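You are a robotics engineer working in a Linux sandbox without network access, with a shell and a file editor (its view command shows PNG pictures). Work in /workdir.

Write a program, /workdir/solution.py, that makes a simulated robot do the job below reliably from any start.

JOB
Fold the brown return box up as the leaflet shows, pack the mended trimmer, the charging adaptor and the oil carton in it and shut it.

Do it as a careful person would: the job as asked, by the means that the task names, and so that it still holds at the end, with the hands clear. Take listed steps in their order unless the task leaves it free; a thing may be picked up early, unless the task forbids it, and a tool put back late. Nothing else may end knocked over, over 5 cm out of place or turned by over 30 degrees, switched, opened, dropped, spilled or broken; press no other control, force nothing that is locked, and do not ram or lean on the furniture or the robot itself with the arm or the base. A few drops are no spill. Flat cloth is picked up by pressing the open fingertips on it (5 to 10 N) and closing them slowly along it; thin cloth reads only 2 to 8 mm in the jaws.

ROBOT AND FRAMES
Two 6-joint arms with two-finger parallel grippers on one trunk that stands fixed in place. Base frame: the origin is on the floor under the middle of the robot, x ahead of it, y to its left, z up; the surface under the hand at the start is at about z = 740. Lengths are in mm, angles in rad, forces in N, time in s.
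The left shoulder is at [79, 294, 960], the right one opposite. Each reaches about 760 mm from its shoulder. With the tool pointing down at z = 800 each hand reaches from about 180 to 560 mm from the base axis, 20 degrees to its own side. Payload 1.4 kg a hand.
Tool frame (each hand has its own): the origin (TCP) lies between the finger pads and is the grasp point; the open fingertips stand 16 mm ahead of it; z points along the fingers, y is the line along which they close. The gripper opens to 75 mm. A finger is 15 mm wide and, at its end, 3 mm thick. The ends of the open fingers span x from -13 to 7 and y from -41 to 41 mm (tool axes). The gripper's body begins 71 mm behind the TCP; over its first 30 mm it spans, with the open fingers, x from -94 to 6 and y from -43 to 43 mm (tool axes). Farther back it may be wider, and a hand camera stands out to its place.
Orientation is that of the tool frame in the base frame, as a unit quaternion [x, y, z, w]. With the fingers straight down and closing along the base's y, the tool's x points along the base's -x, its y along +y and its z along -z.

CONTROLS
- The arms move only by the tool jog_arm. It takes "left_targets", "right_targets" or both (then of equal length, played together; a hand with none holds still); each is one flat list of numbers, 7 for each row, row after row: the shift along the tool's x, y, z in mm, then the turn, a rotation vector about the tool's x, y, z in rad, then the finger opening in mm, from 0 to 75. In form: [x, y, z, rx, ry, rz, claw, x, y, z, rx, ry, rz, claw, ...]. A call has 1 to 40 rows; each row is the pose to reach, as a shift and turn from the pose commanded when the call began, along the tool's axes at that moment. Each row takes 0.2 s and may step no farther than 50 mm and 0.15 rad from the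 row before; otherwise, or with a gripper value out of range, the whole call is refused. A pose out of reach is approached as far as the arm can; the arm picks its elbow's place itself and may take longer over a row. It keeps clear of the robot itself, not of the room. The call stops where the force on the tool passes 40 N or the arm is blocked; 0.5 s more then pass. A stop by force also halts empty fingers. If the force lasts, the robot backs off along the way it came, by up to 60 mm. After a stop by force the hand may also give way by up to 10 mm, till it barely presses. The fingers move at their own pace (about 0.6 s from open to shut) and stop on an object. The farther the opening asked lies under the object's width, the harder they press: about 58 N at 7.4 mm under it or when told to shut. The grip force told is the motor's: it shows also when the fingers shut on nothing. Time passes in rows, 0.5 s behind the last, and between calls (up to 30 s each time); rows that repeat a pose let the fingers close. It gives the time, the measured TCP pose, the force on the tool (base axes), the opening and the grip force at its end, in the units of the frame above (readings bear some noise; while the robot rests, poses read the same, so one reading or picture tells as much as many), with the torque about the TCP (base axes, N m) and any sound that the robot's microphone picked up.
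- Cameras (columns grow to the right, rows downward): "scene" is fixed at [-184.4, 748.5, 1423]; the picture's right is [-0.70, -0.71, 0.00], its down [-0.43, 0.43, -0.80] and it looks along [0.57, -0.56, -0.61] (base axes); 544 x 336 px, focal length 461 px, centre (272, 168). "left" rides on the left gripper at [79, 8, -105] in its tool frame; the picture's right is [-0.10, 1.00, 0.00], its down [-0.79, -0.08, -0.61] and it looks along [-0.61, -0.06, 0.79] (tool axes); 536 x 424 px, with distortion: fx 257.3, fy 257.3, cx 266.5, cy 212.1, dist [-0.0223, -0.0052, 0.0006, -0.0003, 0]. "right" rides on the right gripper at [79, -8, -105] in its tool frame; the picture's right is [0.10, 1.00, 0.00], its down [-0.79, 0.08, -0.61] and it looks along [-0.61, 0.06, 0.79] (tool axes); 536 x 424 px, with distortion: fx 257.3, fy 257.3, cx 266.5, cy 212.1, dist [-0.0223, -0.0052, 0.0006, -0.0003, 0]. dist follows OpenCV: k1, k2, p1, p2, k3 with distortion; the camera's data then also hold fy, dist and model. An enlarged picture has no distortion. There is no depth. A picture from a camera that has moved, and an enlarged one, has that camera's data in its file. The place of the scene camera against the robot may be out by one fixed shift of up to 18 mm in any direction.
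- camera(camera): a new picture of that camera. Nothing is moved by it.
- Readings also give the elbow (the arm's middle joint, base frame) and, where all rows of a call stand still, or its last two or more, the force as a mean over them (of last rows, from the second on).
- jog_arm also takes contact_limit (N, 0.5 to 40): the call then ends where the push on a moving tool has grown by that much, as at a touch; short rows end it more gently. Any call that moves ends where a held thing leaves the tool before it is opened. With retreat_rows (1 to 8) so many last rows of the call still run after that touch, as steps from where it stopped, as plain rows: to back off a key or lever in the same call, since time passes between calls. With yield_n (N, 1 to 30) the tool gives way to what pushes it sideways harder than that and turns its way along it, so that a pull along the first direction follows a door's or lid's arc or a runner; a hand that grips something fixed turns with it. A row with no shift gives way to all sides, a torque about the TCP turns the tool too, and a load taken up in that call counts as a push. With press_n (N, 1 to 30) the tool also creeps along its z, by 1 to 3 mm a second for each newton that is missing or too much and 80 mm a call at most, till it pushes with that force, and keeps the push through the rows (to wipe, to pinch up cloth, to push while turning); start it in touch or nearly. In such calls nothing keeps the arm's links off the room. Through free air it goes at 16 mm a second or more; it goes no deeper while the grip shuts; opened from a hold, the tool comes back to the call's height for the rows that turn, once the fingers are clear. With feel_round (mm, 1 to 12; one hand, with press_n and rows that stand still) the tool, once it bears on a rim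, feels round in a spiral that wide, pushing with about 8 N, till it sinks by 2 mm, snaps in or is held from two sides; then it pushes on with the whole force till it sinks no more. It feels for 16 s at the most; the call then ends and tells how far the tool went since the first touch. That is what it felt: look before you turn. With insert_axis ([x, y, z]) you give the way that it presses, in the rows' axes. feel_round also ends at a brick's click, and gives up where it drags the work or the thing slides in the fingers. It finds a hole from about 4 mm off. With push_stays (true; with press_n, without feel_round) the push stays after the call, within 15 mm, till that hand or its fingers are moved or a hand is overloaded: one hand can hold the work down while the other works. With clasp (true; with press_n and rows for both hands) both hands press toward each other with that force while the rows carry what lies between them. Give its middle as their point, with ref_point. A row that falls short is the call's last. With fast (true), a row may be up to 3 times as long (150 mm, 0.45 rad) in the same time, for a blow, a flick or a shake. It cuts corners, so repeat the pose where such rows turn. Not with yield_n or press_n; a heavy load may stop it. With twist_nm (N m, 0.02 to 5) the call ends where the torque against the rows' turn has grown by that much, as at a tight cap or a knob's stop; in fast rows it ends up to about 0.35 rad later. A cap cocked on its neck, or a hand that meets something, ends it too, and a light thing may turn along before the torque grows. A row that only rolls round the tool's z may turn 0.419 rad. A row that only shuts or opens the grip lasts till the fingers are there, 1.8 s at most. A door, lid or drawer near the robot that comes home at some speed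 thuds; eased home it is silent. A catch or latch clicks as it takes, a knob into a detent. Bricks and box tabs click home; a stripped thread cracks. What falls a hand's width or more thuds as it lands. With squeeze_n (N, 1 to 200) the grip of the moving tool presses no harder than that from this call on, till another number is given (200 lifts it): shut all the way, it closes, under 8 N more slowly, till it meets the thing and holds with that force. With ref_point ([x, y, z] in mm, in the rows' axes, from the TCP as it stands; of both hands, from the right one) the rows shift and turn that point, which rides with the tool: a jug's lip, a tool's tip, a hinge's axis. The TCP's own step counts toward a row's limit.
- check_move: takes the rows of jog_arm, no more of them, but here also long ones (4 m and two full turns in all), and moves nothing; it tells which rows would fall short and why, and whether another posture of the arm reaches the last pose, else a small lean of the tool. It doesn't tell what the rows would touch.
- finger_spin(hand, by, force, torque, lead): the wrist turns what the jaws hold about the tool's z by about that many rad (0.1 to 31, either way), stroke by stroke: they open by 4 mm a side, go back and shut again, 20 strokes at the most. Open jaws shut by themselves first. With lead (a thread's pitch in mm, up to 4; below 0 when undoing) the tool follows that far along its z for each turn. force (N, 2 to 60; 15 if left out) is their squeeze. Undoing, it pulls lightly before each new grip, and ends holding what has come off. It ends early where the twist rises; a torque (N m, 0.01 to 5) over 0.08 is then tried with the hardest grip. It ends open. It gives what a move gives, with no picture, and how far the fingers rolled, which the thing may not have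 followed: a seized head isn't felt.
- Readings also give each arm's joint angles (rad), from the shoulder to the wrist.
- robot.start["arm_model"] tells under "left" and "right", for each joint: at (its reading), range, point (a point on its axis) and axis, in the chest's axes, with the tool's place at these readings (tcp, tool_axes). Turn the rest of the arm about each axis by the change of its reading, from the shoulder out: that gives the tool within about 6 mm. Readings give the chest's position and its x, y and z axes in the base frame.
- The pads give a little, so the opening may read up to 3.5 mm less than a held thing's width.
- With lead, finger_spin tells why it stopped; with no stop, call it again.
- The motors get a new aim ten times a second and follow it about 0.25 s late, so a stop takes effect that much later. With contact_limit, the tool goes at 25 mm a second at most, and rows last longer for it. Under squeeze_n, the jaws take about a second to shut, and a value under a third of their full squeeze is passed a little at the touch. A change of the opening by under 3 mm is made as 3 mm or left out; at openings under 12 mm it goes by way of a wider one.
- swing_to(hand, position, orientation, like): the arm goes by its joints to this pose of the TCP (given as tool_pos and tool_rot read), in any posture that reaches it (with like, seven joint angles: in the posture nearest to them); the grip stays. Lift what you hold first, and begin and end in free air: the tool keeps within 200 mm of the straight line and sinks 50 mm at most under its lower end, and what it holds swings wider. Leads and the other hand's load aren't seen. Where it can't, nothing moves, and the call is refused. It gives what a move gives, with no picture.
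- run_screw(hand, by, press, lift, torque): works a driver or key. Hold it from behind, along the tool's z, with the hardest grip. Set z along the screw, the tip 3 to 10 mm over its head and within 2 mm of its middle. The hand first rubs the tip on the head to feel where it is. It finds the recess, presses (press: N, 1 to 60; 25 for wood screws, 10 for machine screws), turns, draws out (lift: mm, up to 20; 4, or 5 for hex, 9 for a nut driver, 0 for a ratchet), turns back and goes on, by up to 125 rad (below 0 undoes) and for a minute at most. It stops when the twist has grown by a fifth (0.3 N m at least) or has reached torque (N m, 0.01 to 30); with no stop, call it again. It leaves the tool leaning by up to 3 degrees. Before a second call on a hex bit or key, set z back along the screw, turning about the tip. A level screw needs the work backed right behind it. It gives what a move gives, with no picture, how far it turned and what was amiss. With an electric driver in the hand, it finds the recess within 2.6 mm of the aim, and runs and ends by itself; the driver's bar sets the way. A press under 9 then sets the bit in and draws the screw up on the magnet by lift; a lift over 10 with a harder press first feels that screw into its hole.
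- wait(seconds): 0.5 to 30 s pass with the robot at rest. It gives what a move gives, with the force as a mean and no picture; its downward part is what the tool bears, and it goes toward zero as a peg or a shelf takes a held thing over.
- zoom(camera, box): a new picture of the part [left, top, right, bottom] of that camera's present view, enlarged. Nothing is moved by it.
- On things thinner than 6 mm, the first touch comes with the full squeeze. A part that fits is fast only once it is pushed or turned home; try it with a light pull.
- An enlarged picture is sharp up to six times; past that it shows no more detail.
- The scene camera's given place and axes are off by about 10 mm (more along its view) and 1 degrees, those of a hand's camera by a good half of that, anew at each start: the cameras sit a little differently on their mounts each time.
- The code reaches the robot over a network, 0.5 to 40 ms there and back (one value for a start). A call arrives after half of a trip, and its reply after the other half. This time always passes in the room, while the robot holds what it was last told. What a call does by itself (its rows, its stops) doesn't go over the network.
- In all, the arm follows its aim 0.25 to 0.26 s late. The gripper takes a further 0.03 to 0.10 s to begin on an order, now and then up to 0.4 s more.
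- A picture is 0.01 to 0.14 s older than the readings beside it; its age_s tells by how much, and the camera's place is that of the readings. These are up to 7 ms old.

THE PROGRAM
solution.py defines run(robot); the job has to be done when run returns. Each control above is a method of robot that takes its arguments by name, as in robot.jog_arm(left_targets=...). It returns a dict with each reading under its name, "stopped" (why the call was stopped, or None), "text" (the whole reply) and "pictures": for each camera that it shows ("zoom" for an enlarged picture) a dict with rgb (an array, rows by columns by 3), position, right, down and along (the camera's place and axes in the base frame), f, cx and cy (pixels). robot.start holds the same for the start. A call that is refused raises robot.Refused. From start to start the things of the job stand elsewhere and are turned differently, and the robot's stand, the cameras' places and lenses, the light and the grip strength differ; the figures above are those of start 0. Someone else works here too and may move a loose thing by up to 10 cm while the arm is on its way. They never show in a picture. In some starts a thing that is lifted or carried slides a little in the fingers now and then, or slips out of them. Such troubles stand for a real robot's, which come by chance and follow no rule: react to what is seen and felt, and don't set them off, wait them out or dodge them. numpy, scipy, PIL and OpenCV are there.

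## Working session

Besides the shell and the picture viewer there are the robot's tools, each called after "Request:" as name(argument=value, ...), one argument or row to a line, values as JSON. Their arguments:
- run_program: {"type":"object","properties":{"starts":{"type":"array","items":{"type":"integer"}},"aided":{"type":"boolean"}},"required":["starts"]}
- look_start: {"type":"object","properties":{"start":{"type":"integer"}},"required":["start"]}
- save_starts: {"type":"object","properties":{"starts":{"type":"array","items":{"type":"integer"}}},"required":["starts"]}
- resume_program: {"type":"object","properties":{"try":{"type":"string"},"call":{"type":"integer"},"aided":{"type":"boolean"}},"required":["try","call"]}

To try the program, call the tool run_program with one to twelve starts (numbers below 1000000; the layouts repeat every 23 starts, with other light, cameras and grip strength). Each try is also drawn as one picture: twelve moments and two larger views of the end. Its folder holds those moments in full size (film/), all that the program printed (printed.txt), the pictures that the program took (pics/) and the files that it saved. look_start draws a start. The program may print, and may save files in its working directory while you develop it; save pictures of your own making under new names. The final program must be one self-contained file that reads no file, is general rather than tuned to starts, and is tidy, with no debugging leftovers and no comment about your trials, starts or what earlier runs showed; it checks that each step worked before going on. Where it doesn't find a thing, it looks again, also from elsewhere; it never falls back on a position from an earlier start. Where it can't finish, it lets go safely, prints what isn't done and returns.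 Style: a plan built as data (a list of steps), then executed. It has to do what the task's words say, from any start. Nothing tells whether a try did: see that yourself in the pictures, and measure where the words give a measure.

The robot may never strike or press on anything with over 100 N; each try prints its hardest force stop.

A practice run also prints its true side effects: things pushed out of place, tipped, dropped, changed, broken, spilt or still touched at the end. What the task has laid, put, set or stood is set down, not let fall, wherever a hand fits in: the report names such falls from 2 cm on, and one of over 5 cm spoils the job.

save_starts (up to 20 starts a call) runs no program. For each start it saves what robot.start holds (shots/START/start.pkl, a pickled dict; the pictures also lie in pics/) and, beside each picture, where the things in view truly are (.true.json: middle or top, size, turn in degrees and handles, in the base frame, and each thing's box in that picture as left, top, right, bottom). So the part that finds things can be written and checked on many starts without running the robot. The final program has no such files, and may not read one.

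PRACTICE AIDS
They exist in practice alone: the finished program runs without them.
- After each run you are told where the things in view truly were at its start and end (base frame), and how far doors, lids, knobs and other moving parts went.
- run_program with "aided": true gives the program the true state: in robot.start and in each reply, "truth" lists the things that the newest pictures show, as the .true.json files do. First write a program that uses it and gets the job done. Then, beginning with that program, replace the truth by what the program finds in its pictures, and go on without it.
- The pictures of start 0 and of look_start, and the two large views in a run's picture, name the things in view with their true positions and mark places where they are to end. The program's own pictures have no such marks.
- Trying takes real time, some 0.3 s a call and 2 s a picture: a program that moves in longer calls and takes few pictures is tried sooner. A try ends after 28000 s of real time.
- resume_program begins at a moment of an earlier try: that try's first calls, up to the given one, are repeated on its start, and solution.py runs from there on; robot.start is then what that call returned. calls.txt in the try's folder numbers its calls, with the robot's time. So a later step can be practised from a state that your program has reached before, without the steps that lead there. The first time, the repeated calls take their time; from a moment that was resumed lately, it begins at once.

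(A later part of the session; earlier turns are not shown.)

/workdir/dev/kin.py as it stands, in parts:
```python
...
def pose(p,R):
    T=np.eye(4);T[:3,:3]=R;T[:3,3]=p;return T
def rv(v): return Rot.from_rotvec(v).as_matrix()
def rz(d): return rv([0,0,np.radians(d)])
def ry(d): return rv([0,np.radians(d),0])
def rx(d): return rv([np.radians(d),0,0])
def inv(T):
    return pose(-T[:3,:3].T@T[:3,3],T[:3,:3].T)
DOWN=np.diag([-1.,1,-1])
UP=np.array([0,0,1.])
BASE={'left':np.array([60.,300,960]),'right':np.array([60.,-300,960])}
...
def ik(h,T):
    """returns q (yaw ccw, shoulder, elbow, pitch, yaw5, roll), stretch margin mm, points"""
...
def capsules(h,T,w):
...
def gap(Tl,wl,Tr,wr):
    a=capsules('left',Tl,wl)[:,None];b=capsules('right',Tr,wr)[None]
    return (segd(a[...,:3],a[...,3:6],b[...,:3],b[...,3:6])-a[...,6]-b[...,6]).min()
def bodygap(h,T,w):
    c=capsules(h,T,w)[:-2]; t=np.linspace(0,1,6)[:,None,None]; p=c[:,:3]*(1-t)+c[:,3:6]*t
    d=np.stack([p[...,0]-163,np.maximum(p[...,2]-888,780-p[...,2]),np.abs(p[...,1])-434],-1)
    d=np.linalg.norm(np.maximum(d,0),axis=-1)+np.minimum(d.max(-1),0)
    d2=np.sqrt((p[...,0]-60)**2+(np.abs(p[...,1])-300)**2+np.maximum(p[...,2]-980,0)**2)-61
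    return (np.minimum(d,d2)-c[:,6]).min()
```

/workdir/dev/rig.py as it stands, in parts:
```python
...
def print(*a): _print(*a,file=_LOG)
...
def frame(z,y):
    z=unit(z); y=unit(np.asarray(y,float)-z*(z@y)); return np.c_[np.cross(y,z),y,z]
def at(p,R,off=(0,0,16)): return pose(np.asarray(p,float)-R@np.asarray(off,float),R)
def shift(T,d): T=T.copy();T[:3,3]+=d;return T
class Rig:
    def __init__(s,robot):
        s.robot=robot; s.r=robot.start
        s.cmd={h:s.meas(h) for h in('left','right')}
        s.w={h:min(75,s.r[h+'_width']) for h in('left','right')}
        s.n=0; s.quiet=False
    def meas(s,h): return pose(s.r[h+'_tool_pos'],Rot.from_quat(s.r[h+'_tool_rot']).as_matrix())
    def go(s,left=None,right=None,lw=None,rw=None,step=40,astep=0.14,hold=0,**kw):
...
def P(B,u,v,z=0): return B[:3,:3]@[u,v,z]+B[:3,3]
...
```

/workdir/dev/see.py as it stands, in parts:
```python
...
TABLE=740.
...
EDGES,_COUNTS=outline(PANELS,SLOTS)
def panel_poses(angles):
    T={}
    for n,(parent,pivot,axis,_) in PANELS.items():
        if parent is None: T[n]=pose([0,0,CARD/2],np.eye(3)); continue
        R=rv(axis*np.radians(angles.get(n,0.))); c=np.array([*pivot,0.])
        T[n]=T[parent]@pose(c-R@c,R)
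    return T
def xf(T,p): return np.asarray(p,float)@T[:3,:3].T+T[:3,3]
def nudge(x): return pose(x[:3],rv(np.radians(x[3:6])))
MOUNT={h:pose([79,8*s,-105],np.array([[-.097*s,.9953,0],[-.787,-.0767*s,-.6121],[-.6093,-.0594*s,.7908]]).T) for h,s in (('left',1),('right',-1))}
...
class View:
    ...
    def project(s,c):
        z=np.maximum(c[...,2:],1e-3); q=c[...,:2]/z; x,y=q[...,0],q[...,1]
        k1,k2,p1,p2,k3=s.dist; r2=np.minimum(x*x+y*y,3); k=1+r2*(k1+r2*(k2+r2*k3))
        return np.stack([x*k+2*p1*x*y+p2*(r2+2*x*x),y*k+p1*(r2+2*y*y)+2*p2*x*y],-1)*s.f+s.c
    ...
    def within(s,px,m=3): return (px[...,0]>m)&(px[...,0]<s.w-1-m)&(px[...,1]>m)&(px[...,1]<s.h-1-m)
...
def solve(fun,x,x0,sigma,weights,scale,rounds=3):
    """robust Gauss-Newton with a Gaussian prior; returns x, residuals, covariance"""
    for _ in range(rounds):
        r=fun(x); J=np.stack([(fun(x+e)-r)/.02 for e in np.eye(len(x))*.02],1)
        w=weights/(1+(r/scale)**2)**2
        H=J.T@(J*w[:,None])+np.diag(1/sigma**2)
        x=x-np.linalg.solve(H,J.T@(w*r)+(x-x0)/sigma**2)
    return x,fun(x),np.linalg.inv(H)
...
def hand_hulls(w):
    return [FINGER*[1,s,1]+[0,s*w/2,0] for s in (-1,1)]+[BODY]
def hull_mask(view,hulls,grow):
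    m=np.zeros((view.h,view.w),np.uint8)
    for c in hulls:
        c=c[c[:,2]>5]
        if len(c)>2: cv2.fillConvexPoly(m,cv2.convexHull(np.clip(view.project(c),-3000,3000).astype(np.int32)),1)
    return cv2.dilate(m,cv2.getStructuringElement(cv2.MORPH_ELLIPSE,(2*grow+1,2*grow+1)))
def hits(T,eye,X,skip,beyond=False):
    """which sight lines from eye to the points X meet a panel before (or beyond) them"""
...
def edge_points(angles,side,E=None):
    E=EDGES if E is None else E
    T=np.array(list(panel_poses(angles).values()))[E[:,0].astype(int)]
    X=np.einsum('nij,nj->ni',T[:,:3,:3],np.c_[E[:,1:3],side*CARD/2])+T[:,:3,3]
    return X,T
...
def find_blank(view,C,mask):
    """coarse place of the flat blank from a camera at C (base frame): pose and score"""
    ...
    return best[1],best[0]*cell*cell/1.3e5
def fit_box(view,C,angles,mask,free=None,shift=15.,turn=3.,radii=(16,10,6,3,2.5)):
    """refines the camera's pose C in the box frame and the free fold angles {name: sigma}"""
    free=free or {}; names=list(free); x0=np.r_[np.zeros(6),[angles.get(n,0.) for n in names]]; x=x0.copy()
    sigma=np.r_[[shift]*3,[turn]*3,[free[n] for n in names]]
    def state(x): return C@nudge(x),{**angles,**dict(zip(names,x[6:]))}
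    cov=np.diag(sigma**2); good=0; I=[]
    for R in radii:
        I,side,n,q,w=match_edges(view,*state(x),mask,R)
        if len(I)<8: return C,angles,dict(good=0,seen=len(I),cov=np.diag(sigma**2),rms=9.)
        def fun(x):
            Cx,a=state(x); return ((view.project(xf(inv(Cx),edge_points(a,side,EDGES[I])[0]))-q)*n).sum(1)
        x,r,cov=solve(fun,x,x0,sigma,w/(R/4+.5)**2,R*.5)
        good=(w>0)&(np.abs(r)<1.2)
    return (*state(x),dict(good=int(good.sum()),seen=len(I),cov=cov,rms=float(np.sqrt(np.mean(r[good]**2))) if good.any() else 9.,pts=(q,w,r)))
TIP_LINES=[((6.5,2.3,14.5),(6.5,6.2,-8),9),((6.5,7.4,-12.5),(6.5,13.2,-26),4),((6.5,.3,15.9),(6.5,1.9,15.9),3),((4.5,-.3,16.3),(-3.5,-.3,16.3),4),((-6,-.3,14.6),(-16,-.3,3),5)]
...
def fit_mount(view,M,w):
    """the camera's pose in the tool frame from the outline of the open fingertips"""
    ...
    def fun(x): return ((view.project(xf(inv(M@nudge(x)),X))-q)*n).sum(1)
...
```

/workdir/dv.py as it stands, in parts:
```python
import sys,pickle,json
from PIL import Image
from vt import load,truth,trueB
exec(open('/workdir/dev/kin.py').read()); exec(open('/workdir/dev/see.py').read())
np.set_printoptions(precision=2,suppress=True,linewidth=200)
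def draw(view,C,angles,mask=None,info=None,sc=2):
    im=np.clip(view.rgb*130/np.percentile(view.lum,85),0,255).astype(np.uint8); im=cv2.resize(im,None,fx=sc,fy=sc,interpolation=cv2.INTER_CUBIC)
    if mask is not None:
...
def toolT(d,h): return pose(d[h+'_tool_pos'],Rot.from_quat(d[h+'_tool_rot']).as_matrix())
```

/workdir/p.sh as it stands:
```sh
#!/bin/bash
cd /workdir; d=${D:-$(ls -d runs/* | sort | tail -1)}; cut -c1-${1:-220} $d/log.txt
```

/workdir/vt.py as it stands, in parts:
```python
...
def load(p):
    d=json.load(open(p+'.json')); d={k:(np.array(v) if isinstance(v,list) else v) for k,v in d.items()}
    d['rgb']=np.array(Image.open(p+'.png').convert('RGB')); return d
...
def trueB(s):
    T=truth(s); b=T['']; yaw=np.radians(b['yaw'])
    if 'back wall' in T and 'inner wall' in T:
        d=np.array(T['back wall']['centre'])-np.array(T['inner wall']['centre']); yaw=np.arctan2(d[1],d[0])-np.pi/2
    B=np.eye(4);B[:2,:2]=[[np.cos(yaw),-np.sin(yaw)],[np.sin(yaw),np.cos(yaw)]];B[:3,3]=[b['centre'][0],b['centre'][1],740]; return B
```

```bash
cd /workdir; ps aux --sort=-%cpu | head -5 | cut -c1-200
python3 - <<'E'
s=open('dev/rig.py').read()
s=s.replace("from PIL import Image\n","""from PIL import Image
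import threading,os,_thread
def watchdog(sec):
    def bark(): print('WATCHDOG'); _thread.interrupt_main()
    for t in (threading.Timer(sec,bark),threading.Timer(sec+20,lambda:os._exit(1))): t.daemon=True; t.start()
""",1)
s=s.replace("def __init__(s,robot):\n        s.robot","def __init__(s,robot,limit=600):\n        watchdog(limit); s.robot",1)
open('dev/rig.py','w').write(s)
E
cat runs/013_start3/pics/004_left.json | head -c 900; echo; ls runs/013_start3/pics | head -8
cat > t4.py <<'E'
from dv import *
import glob
from scipy.optimize import least_squares
for s in (3,9):
    d=pickle.load(open(f'shots/{s}/start.pkl','rb')); h='left'; B=trueB(s)
    v0=View(load(f'runs/013_start{s}/pics/000_left')); Mt=inv(toolT(d,h))@v0.told
    M,q,_=fit_mount(v0,MOUNT[h],75); mask=hull_mask(v0,[xf(inv(M),c) for c in hand_hulls(75)],6)
    rec=[]
    for f in sorted(glob.glob(f'runs/013_start{s}/pics/*_left.png')):
        v=View(load(f[:-4]),v0.cast); Tr=v.told@inv(Mt)
        C,a,info=fit_box(v,inv(B)@Tr@M,{},mask,shift=20,turn=4,radii=(30,22,16,10,6,3,2.5))
        Tt=B@C@inv(M); sd=np.sqrt(np.diag(info['cov']))
        print(f[-12:-9],info['good'],info['seen'],round(info['rms'],2),'p',Tr[:3,3].round(),'dp',Tt[:3,3]-Tr[:3,3],'dr(tool)',np.degrees(Rot.from_matrix(Tr[:3,:3].T@Tt[:3,:3]).as_rotvec()),'q',np.degrees(ik(h,Tr)[0]).round(),sd[:3].max().round(2))
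        if info['good']>.55*info['seen']>40: rec.append((Tr,Tt))
    pickle.dump(rec,open(f'tmp/rec{s}.pkl','wb'))
E
timeout 300 python3 t4.py
```

```text
USER       PID %CPU %MEM    VSZ   RSS TTY      STAT START   TIME COMMAND
root         1  0.1  0.3  65160 12948 ?        S<Ll 03:24   1:00 /process_api --firecracker-init --addr 0.0.0.0:2024 --max-ws-buffer-size 32768 --block-local-connections --log-vsock-port 5002 --contro
root      2363  0.0  0.0      0     0 ?        I    11:47   0:00 [kdamond.0]
root      2164  0.0  0.0      0     0 ?        I    03:59   0:01 [kworker/0:0-virtio_vsock]
{"position": [251.9, 81.6, 944.0], "right": [0.4326, 0.9016, 0.0003], "down": [0.7114, -0.3416, 0.6141], "along": [0.5537, -0.2656, -0.7892], "f": 257.3, "cx": 266.5, "cy": 212.1, "fy": 257.3, "dist": [-0.0223, -0.0052, 0.0006, -0.0003, 0], "model": "radial", "age_s": 0.029}
000_left.json
000_left.png
000_right.json
000_right.png
000_scene.json
000_scene.png
001_scene.json
001_scene.png
000 225 312 0.41 p [273.  17. 952.] dp [-0.45  3.97  3.99] dr(tool) [1.05 1.34 1.33] q [-48.  24.  81.  74.  90. -48.] 1.18
004 147 199 0.39 p [324.  48. 840.] dp [-1.11  0.5   0.25] dr(tool) [1.05 0.15 1.53] q [-41.  35.  91.  54.  90. -21.] 0.97
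006 150 188 0.43 p [385.  48. 840.] dp [-1.21  0.66  0.32] dr(tool) [1.19 0.13 1.53] q [-36.  45.  73.  61.  90. -16.] 0.83
009 212 282 0.52 p [271.  13. 846.] dp [-2.18  3.07  0.71] dr(tool) [-0.25  0.94  1.13] q [-49.  14. 122.  30.  95. -87.] 0.64
011 101 108 0.53 p [456. 141. 833.] dp [-3.74  4.2   1.71] dr(tool) [0.79 1.15 1.37] q [-18.  23. 116.  12.  92. -55.] 2.84
013 100 106 0.49 p [455. 141. 832.] dp [-3.3   6.97  1.83] dr(tool) [1.   1.35 1.32] q [-18.  23. 116.  12.  92. -55.] 2.6
015 90 96 0.45 p [454. 140. 829.] dp [-6.19  5.08  1.19] dr(tool) [1.73 0.75 1.88] q [-18.  24. 116.  12.  92. -55.] 2.23
018 129 144 0.46 p [344. -29. 837.] dp [-0.82  4.9   1.06] dr(tool) [0.06 0.46 1.42] q [-37.  28. 113.  14.  72. -72.] 1.85
020 190 267 0.58 p [235.  87. 825.] dp [-2.23  2.22  2.06] dr(tool) [0.45 1.17 1.3 ] q [-46.  13. 127.  38.  96. -65.] 0.61
023 121 150 0.4 p [361.  10. 858.] dp [-1.3   2.69  0.33] dr(tool) [0.57 0.7  1.57] q [-37.  25. 104.  30.  83. -45.] 1.51
025 176 241 0.42 p [264. 169. 843.] dp [-3.11 -0.97  2.17] dr(tool) [0.8  0.28 1.57] q [-13. -17. 163.  -0.  70. -39.] 0.58
027 177 244 0.44 p [262. 169. 841.] dp [-2.45  0.13  2.39] dr(tool) [0.73 0.11 1.42] q [-13. -17. 163.  -1.  70. -39.] 0.6
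029 172 240 0.43 p [264. 167. 844.] dp [-3.03 -0.69  1.99] dr(tool) [0.74 0.25 1.51] q [-13. -18. 163.  -0.  71. -39.] 0.59
032 102 118 0.42 p [269. -37. 860.] dp [ 1.06  4.67 -0.41] dr(tool) [ 0.64 -0.07  1.5 ] q [-46.  23. 110.  24.  64. -16.] 2.48
034 97 114 0.46 p [289. -58. 843.] dp [ 1.2   4.89 -1.08] dr(tool) [ 0.81 -0.3   1.4 ] q [-51.  31.  99.  30.  71.   7.] 2.34
037 117 153 0.33 p [436.  53. 836.] dp [-5.88  0.99  0.59] dr(tool) [ 1.39 -0.32  1.09] q [-31.  48.  69.  61.  96. -59.] 1.45
039 200 251 0.47 p [426. 184. 839.] dp [-1.11  3.54  1.19] dr(tool) [ 1.04 -1.5   1.39] q [-20.  34.  92.  52.  85.  50.] 0.63
041 201 253 0.49 p [426. 186. 838.] dp [-0.71  5.1   1.  ] dr(tool) [ 1.01 -1.56  1.16] q [-20.  34.  92.  52.  85.  50.] 0.63
044 204 253 0.48 p [424. 184. 843.] dp [-1.34  3.09  1.55] dr(tool) [ 0.93 -1.5   1.46] q [-20.  33.  93.  51.  84.  50.] 0.63
046 105 112 0.39 p [420. -46. 854.] dp [-6.17  1.43 -1.2 ] dr(tool) [-0.7   0.35  0.8 ] q [-48.  53.  56.  56. 102.   8.] 2.71
048 107 128 0.29 p [386. -13. 814.] dp [-1.98  3.24 -2.42] dr(tool) [0.98 0.44 1.4 ] q [-50.  47.  78.  44. 110.  -6.] 1.4
051 153 173 0.44 p [433. 113. 851.] dp [-2.56  2.86  2.54] dr(tool) [ 0.68 -0.54  1.26] q [-29.  31.  94.  41.  87.  42.] 1.16
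053 103 120 0.32 p [461.   4. 808.] dp [-3.68  4.17 -0.82] dr(tool) [0.81 0.08 1.34] q [-38.  48.  76.  38. 105. -42.] 0.94
055 106 122 0.32 p [461.   3. 810.] dp [-3.76  4.43 -0.63] dr(tool) [ 0.75 -0.02  1.27] q [-38.  48.  75.  38. 105. -42.] 0.93
058 99 119 0.26 p [458.   3. 803.] dp [-4.97  2.4  -1.06] dr(tool) [0.76 0.15 1.51] q [-39.  49.  75.  39. 106. -43.] 0.9
060 103 109 0.37 p [391. -25. 817.] dp [-3.73  3.9   0.68] dr(tool) [-0.38 -0.29  0.49] q [-41.  47.  76.  44.  83.  -7.] 3.22
062 149 202 0.51 p [366. 171. 844.] dp [-6.61 -2.23  1.49] dr(tool) [ 0.18 -0.92  0.91] q [-24.  13. 122.  27.  86.  23.] 1.83
065 106 122 0.47 p [457. 153. 853.] dp [-4.54  0.3   3.3 ] dr(tool) [ 1.35 -0.62  1.92] q [ -7.  35.  95.  37.  63. -40.] 1.88
067 121 145 0.48 p [390.  77. 790.] dp [-2.29  2.95 -0.53] dr(tool) [ 0.9  -0.46  1.46] q [-40.  26. 125.  -0.  94.  39.] 1.82
070 126 145 0.55 p [391.  78. 789.] dp [-2.23  3.28 -0.16] dr(tool) [ 0.79 -0.42  1.36] q [-39.  26. 124.  -0.  94.  39.] 1.88
072 124 146 0.47 p [389.  77. 792.] dp [-3.33  1.46  0.22] dr(tool) [ 0.82 -0.52  1.6 ] q [-40.  25. 125.  -1.  94.  39.] 1.77
074 162 212 0.41 p [350. 160. 807.] dp [-1.81  0.84  2.36] dr(tool) [ 0.69 -1.15  1.78] q [-20.  12. 137.   9.  67.  51.] 0.47
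077 89 101 0.41 p [455.  50. 809.] dp [-6.8   6.48  3.1 ] dr(tool) [-0.43 -0.27  1.13] q [-24.  32. 117. -11.  76. -41.] 2.15
000 290 345 0.5 p [ 252.   97. 1003.] dp [-7.07 -9.45  1.68] dr(tool) [ 2.96 -3.56 -4.4 ] q [-40.  10.  89.  82.  89. -40.] 1.28
004 148 193 0.46 p [352.  84. 840.] dp [ -7.25 -10.79  -1.87] dr(tool) [ 1.29 -4.97 -4.83] q [-35.  35.  90.  54.  90. -15.] 0.92
006 122 154 0.42 p [411.  75. 840.] dp [ -8.33 -10.2   -0.5 ] dr(tool) [ 0.73 -5.04 -4.99] q [-31.  47.  70.  63.  90. -12.] 0.95
009 140 181 0.36 p [349. 193. 810.] dp [-8.79 -8.43  9.21] dr(tool) [-1.22 -4.72 -4.66] q [-22.   5. 146.  -4.  88.  17.] 2.18
011 194 274 0.4 p [299.  52. 848.] dp [-5.25 -7.17  8.22] dr(tool) [ 4.04 -1.44 -4.95] q [-40.  12. 124.  29.  93. -78.] 0.73
013 182 264 0.34 p [298.  52. 849.] dp [-5.22 -7.44  7.96] dr(tool) [ 4.05 -1.38 -5.  ] q [-40.  11. 124.  29.  93. -78.] 0.74
016 184 261 0.36 p [296.  50. 846.] dp [-5.39 -7.69  7.36] dr(tool) [ 3.98 -1.33 -4.87] q [-41.  12. 124.  30.  93. -79.] 0.75
018 69 73 0.44 p [492. 160. 831.] dp [-6.22  0.21 14.82] dr(tool) [ 4.13 -2.41 -4.17] q [-14.  29. 107.  15.  90. -52.] 8.52
020 127 144 0.45 p [366.   2. 839.] dp [-4.61 -3.15  9.04] dr(tool) [ 3.19 -2.24 -3.11] q [-31.  28. 112.  17.  69. -66.] 1.9
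023 180 269 0.48 p [267. 129. 824.] dp [-3.09 -9.35  3.5 ] dr(tool) [ 3.48 -2.82 -5.34] q [-35.  12. 129.  36.  95. -54.] 0.55
025 119 150 0.46 p [388.  39. 857.] dp [-8.36 -7.05  6.53] dr(tool) [ 2.93 -4.13 -3.89] q [-31.  27. 102.  32.  82. -40.] 1.68
027 115 147 0.48 p [390.  41. 857.] dp [-6.91 -5.69  6.55] dr(tool) [ 2.88 -4.26 -4.04] q [-31.  27. 102.  32.  81. -40.] 1.7
029 117 146 0.47 p [391.  38. 857.] dp [-8.26 -6.99  6.53] dr(tool) [ 2.96 -4.14 -3.85] q [-31.  27. 101.  32.  82. -40.] 1.71
032 161 226 0.45 p [307. 207. 843.] dp [-4.52 -0.23 11.83] dr(tool) [ 1.58 -3.95 -2.77] q [ -0.  -6. 154.   2.  63. -27.] 0.66
034 94 98 0.34 p [289.   2. 857.] dp [-7.88 -5.38  4.72] dr(tool) [ 0.72 -4.43 -2.48] q [-39.  21. 113.  25.  62. -10.] 1.95
036 81 99 0.25 p [307. -20. 841.] dp [-9.69 -7.49  7.12] dr(tool) [-0.78 -2.98 -3.18] q [-45.  28. 104.  30.  69.  12.] 3.16
039 104 113 0.3 p [464.  75. 836.] dp [-6.22 -7.79 -0.61] dr(tool) [ 4.25 -4.72 -5.39] q [-27.  52.  62.  64.  95. -55.] 1.72
041 103 112 0.3 p [468.  77. 837.] dp [-5.7  -6.07 -0.23] dr(tool) [ 4.3  -4.9  -5.67] q [-26.  52.  61.  64.  95. -55.] 1.74
043 104 113 0.3 p [466.  75. 830.] dp [-6.5  -7.97 -0.92] dr(tool) [ 4.25 -4.76 -5.51] q [-27.  54.  60.  65.  96. -55.] 1.59
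046 150 188 0.42 p [468. 206. 840.] dp [-7.17 -0.92  2.54] dr(tool) [-3.23 -3.23 -4.39] q [-16.  41.  79.  57.  85.  54.] 0.85
048 96 105 0.36 p [440. -20. 857.] dp [-15.69 -10.46   0.72] dr(tool) [-1.98 -4.37 -5.88] q [-45.  51.  59.  55. 101.  12.] 2.75
050 108 122 0.37 p [411.  17. 816.] dp [-12.56 -11.39   0.79] dr(tool) [-0.62 -4.13 -6.62] q [-46.  44.  82.  40. 109.  -1.] 1.8
053 166 239 0.46 p [287. 157. 817.] dp [-6.17 -4.99  7.2 ] dr(tool) [-0.96 -4.18 -2.77] q [-20.   7. 139.  17.  67.  14.] 0.97
055 167 238 0.48 p [286. 158. 817.] dp [-5.74 -3.88  7.25] dr(tool) [-1.07 -4.18 -2.79] q [-20.   8. 139.  18.  66.  15.] 0.97
057 170 239 0.5 p [286. 158. 817.] dp [-6.51 -5.36  7.  ] dr(tool) [-0.96 -4.17 -2.64] q [-20.   7. 139.  18.  67.  15.] 0.97
059 126 136 0.35 p [470. 137. 854.] dp [-9.14 -4.29  7.14] dr(tool) [-3.02 -3.01 -4.52] q [-24.  35.  87.  44.  85.  47.] 1.73
062 108 120 0.44 p [486.  25. 808.] dp [-8.65 -7.22  5.93] dr(tool) [ 3.21 -4.47 -5.62] q [-34.  50.  74.  38. 104. -38.] 0.92
064 90 96 0.35 p [411.   3. 814.] dp [-9.4  -8.08  3.09] dr(tool) [-0.54 -4.75 -4.62] q [-37.  47.  76.  44.  82.  -3.] 3.31
066 127 146 0.41 p [409. 199. 844.] dp [-11.54  -7.85   6.77] dr(tool) [-2.71 -4.67 -4.55] q [-17.  19. 114.  30.  84.  29.] 1.95
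069 126 148 0.39 p [409. 202. 844.] dp [-10.34  -6.57   6.36] dr(tool) [-2.74 -4.55 -4.75] q [-16.  19. 114.  30.  83.  30.] 1.72
071 128 149 0.4 p [409. 201. 847.] dp [-10.97  -8.02   6.62] dr(tool) [-2.67 -4.62 -4.53] q [-16.  18. 114.  29.  84.  30.] 1.8
073 80 82 0.42 p [497. 171. 855.] dp [-5.22  4.72  5.22] dr(tool) [ 3.43 -3.55 -1.82] q [ -4.  43.  81.  45.  62. -37.] 3.05
076 125 138 0.48 p [422. 106. 789.] dp [-10.21  -5.46   8.38] dr(tool) [-2.24 -3.48 -4.48] q [-33.  28. 122.   0.  90.  45.] 1.83
```

```bash
cd /workdir; cat >> dev/kin.py <<'E'
def joint_axes(h,T):
    """a point on, and the direction of, each joint's axis for the tool at T"""
    q,_,p=ik(h,T); n=np.array([-np.sin(q[0]),np.cos(q[0]),0]); S=BASE[h]+20*np.array([n[1],-n[0],0])
    return np.array([BASE[h],S,p['E'],p['P'],p['W'],p['W']]),np.array([UP,n,n,n,p['ax5'],T[:3,2]])
def bend(h,T,dq):
    """the tool's pose when the joints stand dq (degrees) off their readings"""
    pts,axes=joint_axes(h,T)
    for c,a,d in list(zip(pts,axes,dq))[::-1]:
        R=rv(a*np.radians(d)); T=pose(c-R@c,R)@T
    return T
def gravity_load(h,T):
    pts,axes=joint_axes(h,T); S,E,Pw=pts[1:4]
    masses=[(1,1.5,(S+E)/2),(2,1.,(E+Pw)/2),(3,.45,(Pw+pts[4])/2),(4,.4,pts[4]),(5,.8,T[:3,:3]@[-35,0,-95]+T[:3,3])]
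    return np.array([sum(m*np.cross(c-pts[j],-UP)@axes[j] for k,m,c in masses if k>=j)/100 for j in range(6)])
E
cat > t5.py <<'E'
from dv import *
from scipy.optimize import least_squares
for s in (3,9):
    rec=pickle.load(open(f'tmp/rec{s}.pkl','rb')); h='left'; GL=[gravity_load(h,a) for a,b in rec]
    print(np.array(GL).mean(0),np.array(GL).std(0))
    for mode in ('q','q+mount','q+mount+sag'):
        def f(x,pr=True):
            r=[]
            for (Tr,Tt),gl in zip(rec,GL):
                T=bend(h,Tr,x[:6]+(x[15:21]*gl if 'sag' in mode else 0))@nudge(np.r_[x[21:24],x[9:12]]*('mount' in mode))
                T=pose([x[6],x[7],x[12]],rz(x[8]))@T; e=inv(Tt)@T
                r.append(np.r_[T[:3,3]-Tt[:3,3],np.degrees(Rot.from_matrix(e[:3,:3]).as_rotvec())*2])
            r=np.array(r)
            return np.r_[r.ravel(),x[:6]/3,x[6:9]/[3,3,.3],x[9:12]/.7,x[12:15]/1,x[15:21]/.5,x[21:24]/1] if pr else r
        x=least_squares(f,np.zeros(24),loss='soft_l1').x; r=f(x,False)
        print(s,mode,'rms',r.std(0)/[1,1,1,2,2,2],'max',np.abs(r).max(0)[:3],'\n   dq',x[:6],'box',x[6:9],x[12].round(1),'mount',x[21:24],x[9:12],'sag',x[15:21])
E
timeout 500 python3 t5.py
```

```text
[ 0.    9.05  5.09  0.44 -0.04  0.01] [0.   2.74 0.35 0.31 0.12 0.02]
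3 q rms [2.   1.96 1.2  0.56 0.44 0.27] max [5.37 4.65 2.9 ] 
   dq [ 0.47  0.23  0.03 -0.3   1.17  1.9 ] box [-3.06  1.38  0.14] 2.0 mount [0. 0. 0.] [0. 0. 0.] sag [0. 0. 0. 0. 0. 0.]
3 q+mount rms [1.79 1.98 1.13 0.57 0.43 0.28] max [5.08 4.61 2.57] 
   dq [ 0.55  0.35 -0.05 -0.15  1.16  1.71] box [-2.18  0.88  0.11] 0.1 mount [-0.06 -0.55 -2.62] [ 0.08 -0.27  0.28] sag [ 0.  0.  0.  0. -0. -0.]
3 q+mount+sag rms [1.75 1.85 1.11 0.58 0.46 0.27] max [4.83 4.34 2.42] 
   dq [ 0.52 -0.73 -0.01 -0.11  1.16  1.59] box [-1.14  0.75  0.07] -0.2 mount [ 0.03 -0.68 -1.23] [ 0.07 -0.25  0.32] sag [-0.    0.06  0.06  0.39  0.42  0.04]
[ 0.    9.05  5.1   0.35 -0.07  0.01] [0.   2.52 0.38 0.24 0.11 0.02]
9 q rms [1.96 2.52 1.45 0.51 0.65 0.27] max [4.66 5.89 3.55] 
   dq [-0.15  0.35 -0.7  -4.33 -0.32 -4.7 ] box [-24.61   5.08   0.23] 1.2 mount [0. 0. 0.] [0. 0. 0.] sag [0. 0. 0. 0. 0. 0.]
9 q+mount rms [1.75 2.1  1.37 0.55 0.64 0.32] max [4.28 4.96 4.21] 
   dq [-0.13  0.64 -0.83 -3.96 -0.23 -4.52] box [-23.68   4.12   0.22] -0.0 mount [-1.32 -0.06 -2.89] [ 0.16 -0.68 -0.12] sag [ 0.  0.  0.  0.  0. -0.]
9 q+mount+sag rms [1.59 1.68 1.4  0.61 0.68 0.32] max [3.12 4.31 4.39] 
   dq [-0.23 -0.83 -1.31 -4.29 -0.3  -4.76] box [-20.36   3.14   0.22] -0.5 mount [-1.27 -0.37 -2.06] [ 0.17 -0.61 -0.01] sag [0.   0.05 0.32 0.25 0.25 0.1 ]
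```

```bash
cd /workdir; python3 - <<'E'
s=open('dev/see.py').read()
s=s.replace("""        H=J.T@(J*w[:,None])+np.diag(1/sigma**2)
        x=x-np.linalg.solve(H,J.T@(w*r)+(x-x0)/sigma**2)""","""        H=J.T@(J*w[:,None])+prior
        x=x-np.linalg.solve(H,J.T@(w*r)+prior@(x-x0))""")
s=s.replace("""    for _ in range(rounds):
        r=fun(x); J=""","""    prior=np.diag(1/sigma**2) if sigma.ndim==1 else np.linalg.inv(sigma)
    for _ in range(rounds):
        r=fun(x); J=""")
s=s.replace("def fit_box(view,C,angles,mask,free=None,shift=15.,turn=3.,radii=(16,10,6,3,2.5)):","def fit_box(view,C,angles,mask,free=None,shift=15.,turn=3.,radii=(16,10,6,3,2.5),S=None):")
s=s.replace("""    sigma=np.r_[[shift]*3,[turn]*3,[free[n] for n in names]]
""","""    sigma=np.diag(np.r_[[shift]*3,[turn]*3,[free[n] for n in names]]**2.)
    if S is not None: sigma[:6,:6]=S
""")
s=s.replace("cov=np.diag(sigma**2); good=0","cov=sigma; good=0").replace("cov=np.diag(sigma**2),rms=9.)","cov=sigma,rms=9.,x=x0)").replace("dict(good=int(good.sum()),","dict(x=x,good=int(good.sum()),")
open('dev/see.py','w').write(s)
E
cat > dev/track.py <<'E'
HANDS=('left','right')
OTHER={'left':'right','right':'left'}
def twist(T): return np.r_[T[:3,3],np.degrees(Rot.from_matrix(T[:3,:3]).as_rotvec())]
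class Tracker:
    """Kalman filter over the box's place and each arm's error (joint offsets, shift, local rest)."""
    LOCAL=np.array([1.5,1.5,1.2,.5,.5,.35])
    ARM=np.r_[.7,1,1,3,2,3,6,6,5,LOCAL]
    AT={'left':3,'right':18}
    def __init__(s):
        s.x=np.zeros(33); s.P=np.diag(np.r_[30,30,5,s.ARM,s.ARM]**2); s.last={}; s._ref={}
    def box(s,x=None):
        x=s.x if x is None else x; return pose([x[0],x[1],TABLE],rz(x[2]))
    def set_box(s,B,mm,deg):
        s.x[:3]=B[0,3],B[1,3],np.degrees(np.arctan2(B[1,0],B[0,0])); s.P[:3]=0; s.P[:,:3]=0; s.loosen(mm,deg)
    def loosen(s,mm,deg): s.P[:3,:3]+=np.diag([mm,mm,deg])**2
    def true(s,h,T,x=None):
        a=(s.x if x is None else x)[s.AT[h]:][:15]; key=(h,a[:6].tobytes())
        if key not in s._ref:
            ref=pose([380,100 if h=='left' else -100,790],DOWN); s._ref[key]=bend(h,ref,a[:6])[:3,3]-ref[:3,3]
        T=bend(h,T,a[:6])
        return pose(T[:3,3]-s._ref[key]+a[6:9]+a[9:12],rv(np.radians(a[12:15]))@T[:3,:3])
    def read(s,h,want):
        T=want
        for _ in range(3):
            t=s.true(h,T); T=pose(T[:3,3]+want[:3,3]-t[:3,3],want[:3,:3]@t[:3,:3].T@T[:3,:3])
        return T
    def travel(s,h,T):
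        if h in s.last:
            d=twist(inv(s.last[h])@T); k=np.exp(-np.hypot(np.hypot(np.linalg.norm(d[:3])/250,np.linalg.norm(d[3:])/70),.08))
            i=slice(s.AT[h]+9,s.AT[h]+15); s.x[i]*=k; s.P[i]*=k; s.P[:,i]*=k; s.P[i,i]+=np.diag(s.LOCAL**2*(1-k*k))
        s.last[h]=T
    def predict(s,h,T,M):
        s.travel(h,T)
        def cam(x): return inv(s.box(x))@s.true(h,T,x)@M
        C=cam(s.x); J=np.zeros((6,33))
        for i in (0,1,2,*range(s.AT[h],s.AT[h]+15)): J[:,i]=twist(inv(C)@cam(s.x+np.eye(33)[i]*.05))/.05
        return C,J,J@s.P@J.T
    def update(s,J,S,step,cov):
        K=s.P@J.T@np.linalg.inv(S); s.x=s.x+K@step; s.P=s.P-K@(S-cov)@K.T; s._ref={}
E
cat > dev/rig2.py <<'E'
SHORT={'left side':'near','right side':'far','left front ear':'near front ear','right front ear':'far front ear','left back ear':'near back ear','right back ear':'far back ear',
       'front wall':'front','wall top':'top','inner wall':'inner','back wall':'back','lid':'lid','lid flap':'flap','left lid wing':'near wing','right lid wing':'far wing'}
def abbr(k): return ''.join(w[0] for w in k.split()) if ' ' in k else k
class Rig2(Rig):
    def __init__(s,robot,limit=600):
        Rig.__init__(s,robot,limit); s.K=Tracker(); s.M=dict(MOUNT); s.cast={}; s.ang={}; s.cal={}; s.tb=None
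    def tr(s,r):
        if 'truth' not in r: return
        t=r['truth']; t=t['things'] if isinstance(t,dict) else t
        s.T={x['name'].replace('brown return box','').strip():x for x in t}
        seen={SHORT.get(k,k):x['now'] for k,x in s.T.items() if 'now' in x}; s.ang.update(seen)
        b=s.T.get('')
        if b: s.tb=b
        print(s.n,'t%.1f'%r['time'],'  box',b and (b['centre'],b['yaw'],b['tilt']),' '.join(f'{abbr(k)}={a}' for k,a in seen.items() if abs(a)>.6))
    def true(s,h): return s.K.true(h,s.meas(h))
    def inbox(s,h): return inv(s.K.box())@s.true(h)
    def mask(s,h,view):
        hulls=[xf(inv(s.M[h]),c) for c in hand_hulls(s.r[h+'_width'])]; m=hull_mask(view,hulls,5)
        o=OTHER[h]; T=inv(s.true(h)@s.M[h]); To=s.true(o)
        hulls=[xf(T@To,c) for c in hand_hulls(s.r[o+'_width'])]
        cube=np.array([(x,y,z) for x in(-1,1) for y in (-1,1) for z in (-1,1)])*.8
        for c in capsules(o,To,s.r[o+'_width'])[6:]: hulls.append(xf(T,np.r_[c[:3]+cube*c[6],c[3:6]+cube*c[6]]))
        return m|hull_mask(view,hulls,10)
    def look(s,h,free=None,find=False,save=False):
        r=s.cam(h); s.r={**s.r,**r}; view=View(r['pictures'][h],s.cast.get(h)); s.cast.setdefault(h,view.cast)
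        if h not in s.cal and s.r[h+'_width']>70:
            M,q,x=fit_mount(view,MOUNT[h],75)
            if q>.85: s.M[h]=M; s.cal[h]=1
        mask=s.mask(h,view)
        if find: s.K.set_box(find_blank(view,s.true(h)@s.M[h],mask)[0],25,4)
        C,J,S=s.K.predict(h,s.meas(h),s.M[h]); sd=np.sqrt(np.diag(S))
        R=np.clip(2*np.sqrt(np.trace(S[:3,:3])),6,30)
        C2,a,info=fit_box(view,C,s.ang,mask,free,radii=[x for x in (30,22,16,10,6,3,2.5) if x<=R*1.3],S=S)
        ok=info['good']>max(15,.45*info['seen'])
        if ok: s.K.update(J,S,info['x'][:6],info['cov'][:6,:6])
        T=s.inbox(h)
        print('   look',h[0],'ok' if ok else 'BAD',info['good'],info['seen'],'step',info['x'],'box',s.K.x[:3],'tip',xf(T,[0,0,16]),'z',T[:3,2].round(2).tolist())
        if save: Image.fromarray(draw(view,C2,a,mask,info,1)).save(f'fit{s.n:03d}.png')
        return ok
    def B(s,h,T):
        if T is None: return None
        return [s.B(h,t) for t in T] if isinstance(T,list) else s.K.read(h,s.K.box()@T)
    def gob(s,left=None,right=None,**kw):
        q=s.quiet; s.quiet=True; r=s.go(s.B('left',left),s.B('right',right),**kw); s.quiet=q
        for h,T in (('left',left),('right',right)):
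            if (T is not None or h[0]+'w' in kw) and not q:
                m=s.inbox(h); c=inv(s.K.box())@s.K.true(h,s.cmd[h])
                print(s.n,h[0],'tip',xf(m,[0,0,16]),'lag',m[:3,3]-c[:3,3],'F',s.K.box()[:3,:3].T@r[h+'_contact_force'],'w',r[h+'_width'],r['stopped'] or '',*[l for l in r['text'].split('\n') if 'ound' in l or 'lick' in l or 'hud' in l])
        return r
    def begin(s):
        B=s.box(); s.K.set_box(B,3,1)
        s.go(left=pose(P(B,-20,90,170),rz(-20)@DOWN),right=pose(P(B,-30,-190,170),rx(15)@rz(35)@DOWN),lw=75,rw=75,hold=1)
        s.look('left'); s.look('right'); print('cal',s.cal)
def draw(view,C,angles,mask=None,info=None,sc=2):
    im=np.clip(view.rgb*130/np.percentile(view.lum,85),0,255).astype(np.uint8); im=cv2.resize(im,None,fx=sc,fy=sc,interpolation=cv2.INTER_CUBIC)
    if mask is not None:
        cs,_=cv2.findContours(cv2.resize(mask,None,fx=sc,fy=sc),cv2.RETR_LIST,cv2.CHAIN_APPROX_NONE); cv2.drawContours(im,cs,-1,(80,80,255),1)
    X,T=edge_points(angles,np.zeros(len(EDGES))); side=np.sign(((C[:3,3]-X)*T[:,:3,2]).sum(1)); X,_=edge_points(angles,side)
    c=xf(inv(C),X); vis=(c[:,2]>20)&~hits(panel_poses(angles),C[:3,3],X,EDGES[:,0]); p=view.project(c[vis])
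    for a in p[view.within(p,0)]: cv2.circle(im,tuple(np.round((a+.5)*sc-.5).astype(int)),1,(0,255,255),-1)
    if info and 'pts' in info:
        for a,w,r in zip(*info['pts']):
            if w<=0 or abs(r)>1.2: cv2.circle(im,tuple(np.round((a+.5)*sc-.5).astype(int)),1,(255,0,0),-1)
    return im
EU,EV=np.array([1.,0,0]),np.array([0,1.,0])
E
cat > b.sh <<'E'
#!/bin/bash
cd /workdir/dev; cat kin.py rig.py see.py track.py rig2.py "$@" > ../solution.py; python3 -m py_compile ../solution.py
E
cat > dev/e8.py <<'E'
def run(robot):
    g=Rig2(robot); g.begin()
    def T(u,z,deg,v=-20):
        a=np.radians(deg)
        return at([u,v,z],rx(25)@frame(-UP*np.cos(a)+EU*np.sin(a),-EU),(0,37.5,16))
    L=at([40,20,0],rx(-25)@rz(-20)@ry(-10)@DOWN)
    print(gap(g.B('left',L),0,g.B('right',T(-110,50,10)),75),bodygap('right',g.B('right',T(-165,0,10)),75))
    g.gob(left=shift(L,[0,0,30]),lw=0,right=T(-165,50,10),hold=1)
    g.look('left');g.look('right',save=True)
    g.gob(left=shift(L,[0,0,-40]),step=10,hold=1); g.K.loosen(5,1)
    g.look('right')
    g.gob(right=T(-165,-5,10),step=10,hold=1); g.look('right')
    g.gob(right=T(-138,-3,10),step=5,hold=1); g.K.loosen(2,1); g.look('right')
    for th in (10,20,30,45,60,75,90):
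        t=np.radians(th)
        g.gob(right=T(-101.5-36*np.cos(t),max(36*np.sin(t),min(th,20)*.8),10),step=3); g.K.loosen(2,1)
        g.look('right',save=True)
    g.gob(right=T(-150,40,10)); g.cam('right'); robot.wait(seconds=5); g.cam('right'); robot.wait(seconds=20); g.cam('right')
E
./b.sh e8.py
```

```text
(no output)
```

Request:
run_program(
  starts=[4],
  aided=true,
)

```text
start 4: the program crashed; ended at 0 s after 1 calls; force stops 0; side effects: none; picture: runs/014_start4/film.png
truly, at the start (base frame, mm): brown return box middle [388.0, 132.0, 741.0], turned 8.0 degrees; mended trimmer middle [464.0, -161.0, 752.0], turned -176.0 degrees; brown return box inside top [388.0, 134.0, 743.0], turned 8.0 degrees; charging adaptor middle [319.0, -219.0, 752.0], turned 29.0 degrees; oil carton middle [435.0, -299.0, 752.0], turned 94.0 degrees; brown return box left side middle [262.0, 113.0, 741.0], turned to 0.0 degrees (shut 90.0, open 0.0); brown return box left front ear middle [279.0, 2.0, 741.0], turned to -0.0 degrees (shut 90.0, open 0.0); brown return box inner wall middle [413.0, -36.0, 741.0], turned to -0.0 degrees (shut 90.0, open 0.0); brown return box front wall middle [405.0, 21.0, 741.0], turned to -0.0 degrees (shut 90.0, open 0.0); brown return box wall top middle [409.0, -8.0, 741.0], turned to -0.0 degrees (shut 90.0, open 0.0); brown return box left back ear middle [246.0, 224.0, 741.0], turned to 0.0 degrees (shut 90.0, open 0.0); brown return box back wall middle [372.0, 243.0, 741.0], turned to -0.0 degrees (shut 90.0, open 0.0); brown return box right side middle [514.0, 151.0, 741.0], turned to 0.0 degrees (shut 90.0, open 0.0); brown return box right front ear middle [530.0, 39.0, 741.0], turned to -0.0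 degrees (shut 90.0, open 0.0); brown return box left lid wing middle [240.0, 335.0, 741.0], turned to 0.0 degrees (shut 90.0, open 0.0); brown return box lid middle [356.0, 349.0, 741.0], turned to 0.0 degrees (shut 90.0, open 0.0)
truly, at the end (base frame, mm): brown return box middle [388.0, 132.0, 741.0], turned 8.0 degrees; mended trimmer middle [464.0, -161.0, 752.0], turned -176.0 degrees; brown return box inside top [388.0, 134.0, 743.0], turned 8.0 degrees; charging adaptor middle [319.0, -219.0, 752.0], turned 29.0 degrees; oil carton middle [435.0, -299.0, 752.0], turned 94.0 degrees; brown return box left side middle [262.0, 113.0, 741.0], turned to 0.0 degrees (shut 90.0, open 0.0); brown return box left front ear middle [279.0, 2.0, 741.0], turned to -0.0 degrees (shut 90.0, open 0.0); brown return box inner wall middle [413.0, -36.0, 741.0], turned to -0.0 degrees (shut 90.0, open 0.0); brown return box front wall middle [405.0, 21.0, 741.0], turned to -0.0 degrees (shut 90.0, open 0.0); brown return box wall top middle [409.0, -8.0, 741.0], turned to -0.0 degrees (shut 90.0, open 0.0); brown return box left back ear middle [246.0, 224.0, 741.0], turned to 0.0 degrees (shut 90.0, open 0.0); brown return box back wall middle [372.0, 243.0, 741.0], turned to -0.0 degrees (shut 90.0, open 0.0); brown return box right side middle [514.0, 151.0, 741.0], turned to 0.0 degrees (shut 90.0, open 0.0); brown return box right front ear middle [530.0, 39.0, 741.0], turned to -0.0 degrees (shut 90.0, open 0.0); brown return box left lid wing middle [240.0, 335.0, 741.0], turned to 0.0 degrees (shut 90.0, open 0.0); brown return box lid middle [356.0, 349.0, 741.0], turned to 0.0 degrees (shut 90.0, open 0.0)
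truly, parts that move: brown return box left side turns from 90 (shut) to 0 (open) degrees: 0 at the start, 0 to 0 on the way, 0 at the end; brown return box left front ear turns from 90 (shut) to 0 (open) degrees: -0 at the start, -0 to -0 on the way, -0 at the end; brown return box inner wall turns from 90 (shut) to 0 (open) degrees: -0 at the start, -0 to -0 on the way, -0 at the end; brown return box front wall turns from 90 (shut) to 0 (open) degrees: -0 at the start, -0 to -0 on the way, -0 at the end; brown return box wall top turns from 90 (shut) to 0 (open) degrees: -0 at the start, -0 to -0 on the way, -0 at the end; brown return box left back ear turns from 90 (shut) to 0 (open) degrees: 0 at the start, 0 to 0 on the way, 0 at the end; brown return box back wall turns from 90 (shut) to 0 (open) degrees: -0 at the start, -0 to -0 on the way, -0 at the end; brown return box right side turns from 90 (shut) to 0 (open) degrees: 0 at the start, 0 to 0 on the way, 0 at the end
Traceback (most recent call last):
  File "solution.py", line 479, in run
    g=Rig2(robot); g.begin()
                   ~~~~~~~^^
  File "solution.py", line 463, in begin
    B=s.box(); s.K.set_box(B,3,1)
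  File "solution.py", line 151, in box
    s.cam('scene'); b=s.T['']; return pose([b['centre'][0],b['centre'][1],740],rz(b['yaw']))
    ~~~~~^^^^^^^^^
  File "solution.py", line 141, in cam
    s.n+=1; r=s.robot.camera(camera=c); s.tr(r); return r
                                        ~~~~^^^
  File "solution.py", line 426, in tr
    print(s.n,'t%.1f'%r['time'],'  box',b and (b['centre'],b['yaw'],b['tilt']),' '.join(f'{abbr(k)}={a}' for k,a in seen.items() if abs(a)>.6))
                      ~^^^^^^^^
KeyError: 'time'
```

```bash
cd /workdir; ./p.sh
```

```text
(no output)
```

```bash
cd /workdir; sed -i "s/'t%.1f'%r\['time'\]/'t%.1f'%s.r['time']/" dev/rig2.py; sed -i "s/g=Rig2(robot); g.begin()/g=Rig2(robot); g.begin(); print(list(robot.camera(camera='left')))/" dev/e8.py; ./b.sh e8.py
```

```text
(no output)
```

Request:
run_program(
  starts=[4],
  aided=true,
)

```text
start 4: the program ran to its end; ended at 48 s after 34 calls; force stops 0; side effects: return box is still touched; picture: runs/015_start4/film.png
truly, at the start (base frame, mm): brown return box middle [388.0, 132.0, 741.0], turned 8.0 degrees; mended trimmer middle [464.0, -161.0, 752.0], turned -176.0 degrees; brown return box inside top [388.0, 134.0, 743.0], turned 8.0 degrees; charging adaptor middle [319.0, -219.0, 752.0], turned 29.0 degrees; oil carton middle [435.0, -299.0, 752.0], turned 94.0 degrees; brown return box left side middle [262.0, 113.0, 741.0], turned to 0.0 degrees (shut 90.0, open 0.0); brown return box left front ear middle [279.0, 2.0, 741.0], turned to -0.0 degrees (shut 90.0, open 0.0); brown return box inner wall middle [413.0, -36.0, 741.0], turned to -0.0 degrees (shut 90.0, open 0.0); brown return box front wall middle [405.0, 21.0, 741.0], turned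 to -0.0 degrees (shut 90.0, open 0.0); brown return box wall top middle [409.0, -8.0, 741.0], turned to -0.0 degrees (shut 90.0, open 0.0); brown return box left back ear middle [246.0, 224.0, 741.0], turned to 0.0 degrees (shut 90.0, open 0.0); brown return box back wall middle [372.0, 243.0, 741.0], turned to -0.0 degrees (shut 90.0, open 0.0); brown return box right side middle [514.0, 151.0, 741.0], turned to 0.0 degrees (shut 90.0, open 0.0); brown return box right front ear middle [530.0, 39.0, 741.0], turned to -0.0 degrees (shut 90.0, open 0.0); brown return box left lid wing middle [240.0, 335.0, 741.0], turned to 0.0 degrees (shut 90.0, open 0.0); brown return box lid middle [356.0, 349.0, 741.0], turned to 0.0 degrees (shut 90.0, open 0.0)
truly, at the end (base frame, mm): brown return box middle [399.0, 122.0, 741.0], turned 9.0 degrees; mended trimmer middle [464.0, -161.0, 752.0], turned -176.0 degrees; brown return box inside top [399.0, 123.0, 743.0], turned 9.0 degrees; charging adaptor middle [319.0, -219.0, 752.0], turned 29.0 degrees; oil carton middle [435.0, -299.0, 752.0], turned 94.0 degrees; brown return box left side middle [274.0, 102.0, 742.0], turned to 0.1 degrees (shut 90.0, open 0.0); brown return box back wall middle [382.0, 233.0, 741.0], turned to 0.1 degrees (shut 90.0, open 0.0); brown return box right side middle [525.0, 141.0, 742.0], turned to 0.2 degrees (shut 90.0, open 0.0); brown return box left front ear middle [291.0, -9.0, 742.0], turned to -0.0 degrees (shut 90.0, open 0.0); brown return box right back ear middle [508.0, 251.0, 742.0], turned to 0.2 degrees (shut 90.0, open 0.0); brown return box front wall middle [416.0, 11.0, 742.0], turned to 0.1 degrees (shut 90.0, open 0.0); brown return box left back ear middle [257.0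, 213.0, 742.0], turned to 0.2 degrees (shut 90.0, open 0.0); brown return box right front ear middle [542.0, 30.0, 742.0], turned to -0.0 degrees (shut 90.0, open 0.0); brown return box wall top middle [421.0, -18.0, 742.0], turned to -0.0 degrees (shut 90.0, open 0.0); brown return box inner wall middle [425.0, -46.0, 742.0], turned to -0.0 degrees (shut 90.0, open 0.0); brown return box lid middle [366.0, 338.0, 742.0], turned to -0.1 degrees (shut 90.0, open 0.0)
truly, parts that move: brown return box left side turns from 90 (shut) to 0 (open) degrees: 0 at the start, 0 to 0.1 on the way, 0.1 at the end; brown return box left front ear turns from 90 (shut) to 0 (open) degrees: -0 at the start, -0 to -0 on the way, -0 at the end; brown return box inner wall turns from 90 (shut) to 0 (open) degrees: -0 at the start, -0 to -0 on the way, -0 at the end; brown return box front wall turns from 90 (shut) to 0 (open) degrees: -0 at the start, -0 to 0.1 on the way, 0.1 at the end; brown return box wall top turns from 90 (shut) to 0 (open) degrees: -0 at the start, -0 to -0 on the way, -0 at the end; brown return box left back ear turns from 90 (shut) to 0 (open) degrees: 0 at the start, 0 to 0.2 on the way, 0.2 at the end; brown return box back wall turns from 90 (shut) to 0 (open) degrees: -0 at the start, -0 to 0.1 on the way, 0.1 at the end; brown return box right side turns from 90 (shut) to 0 (open) degrees: 0 at the start, 0 to 0.2 on the way, 0.2 at the end
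```

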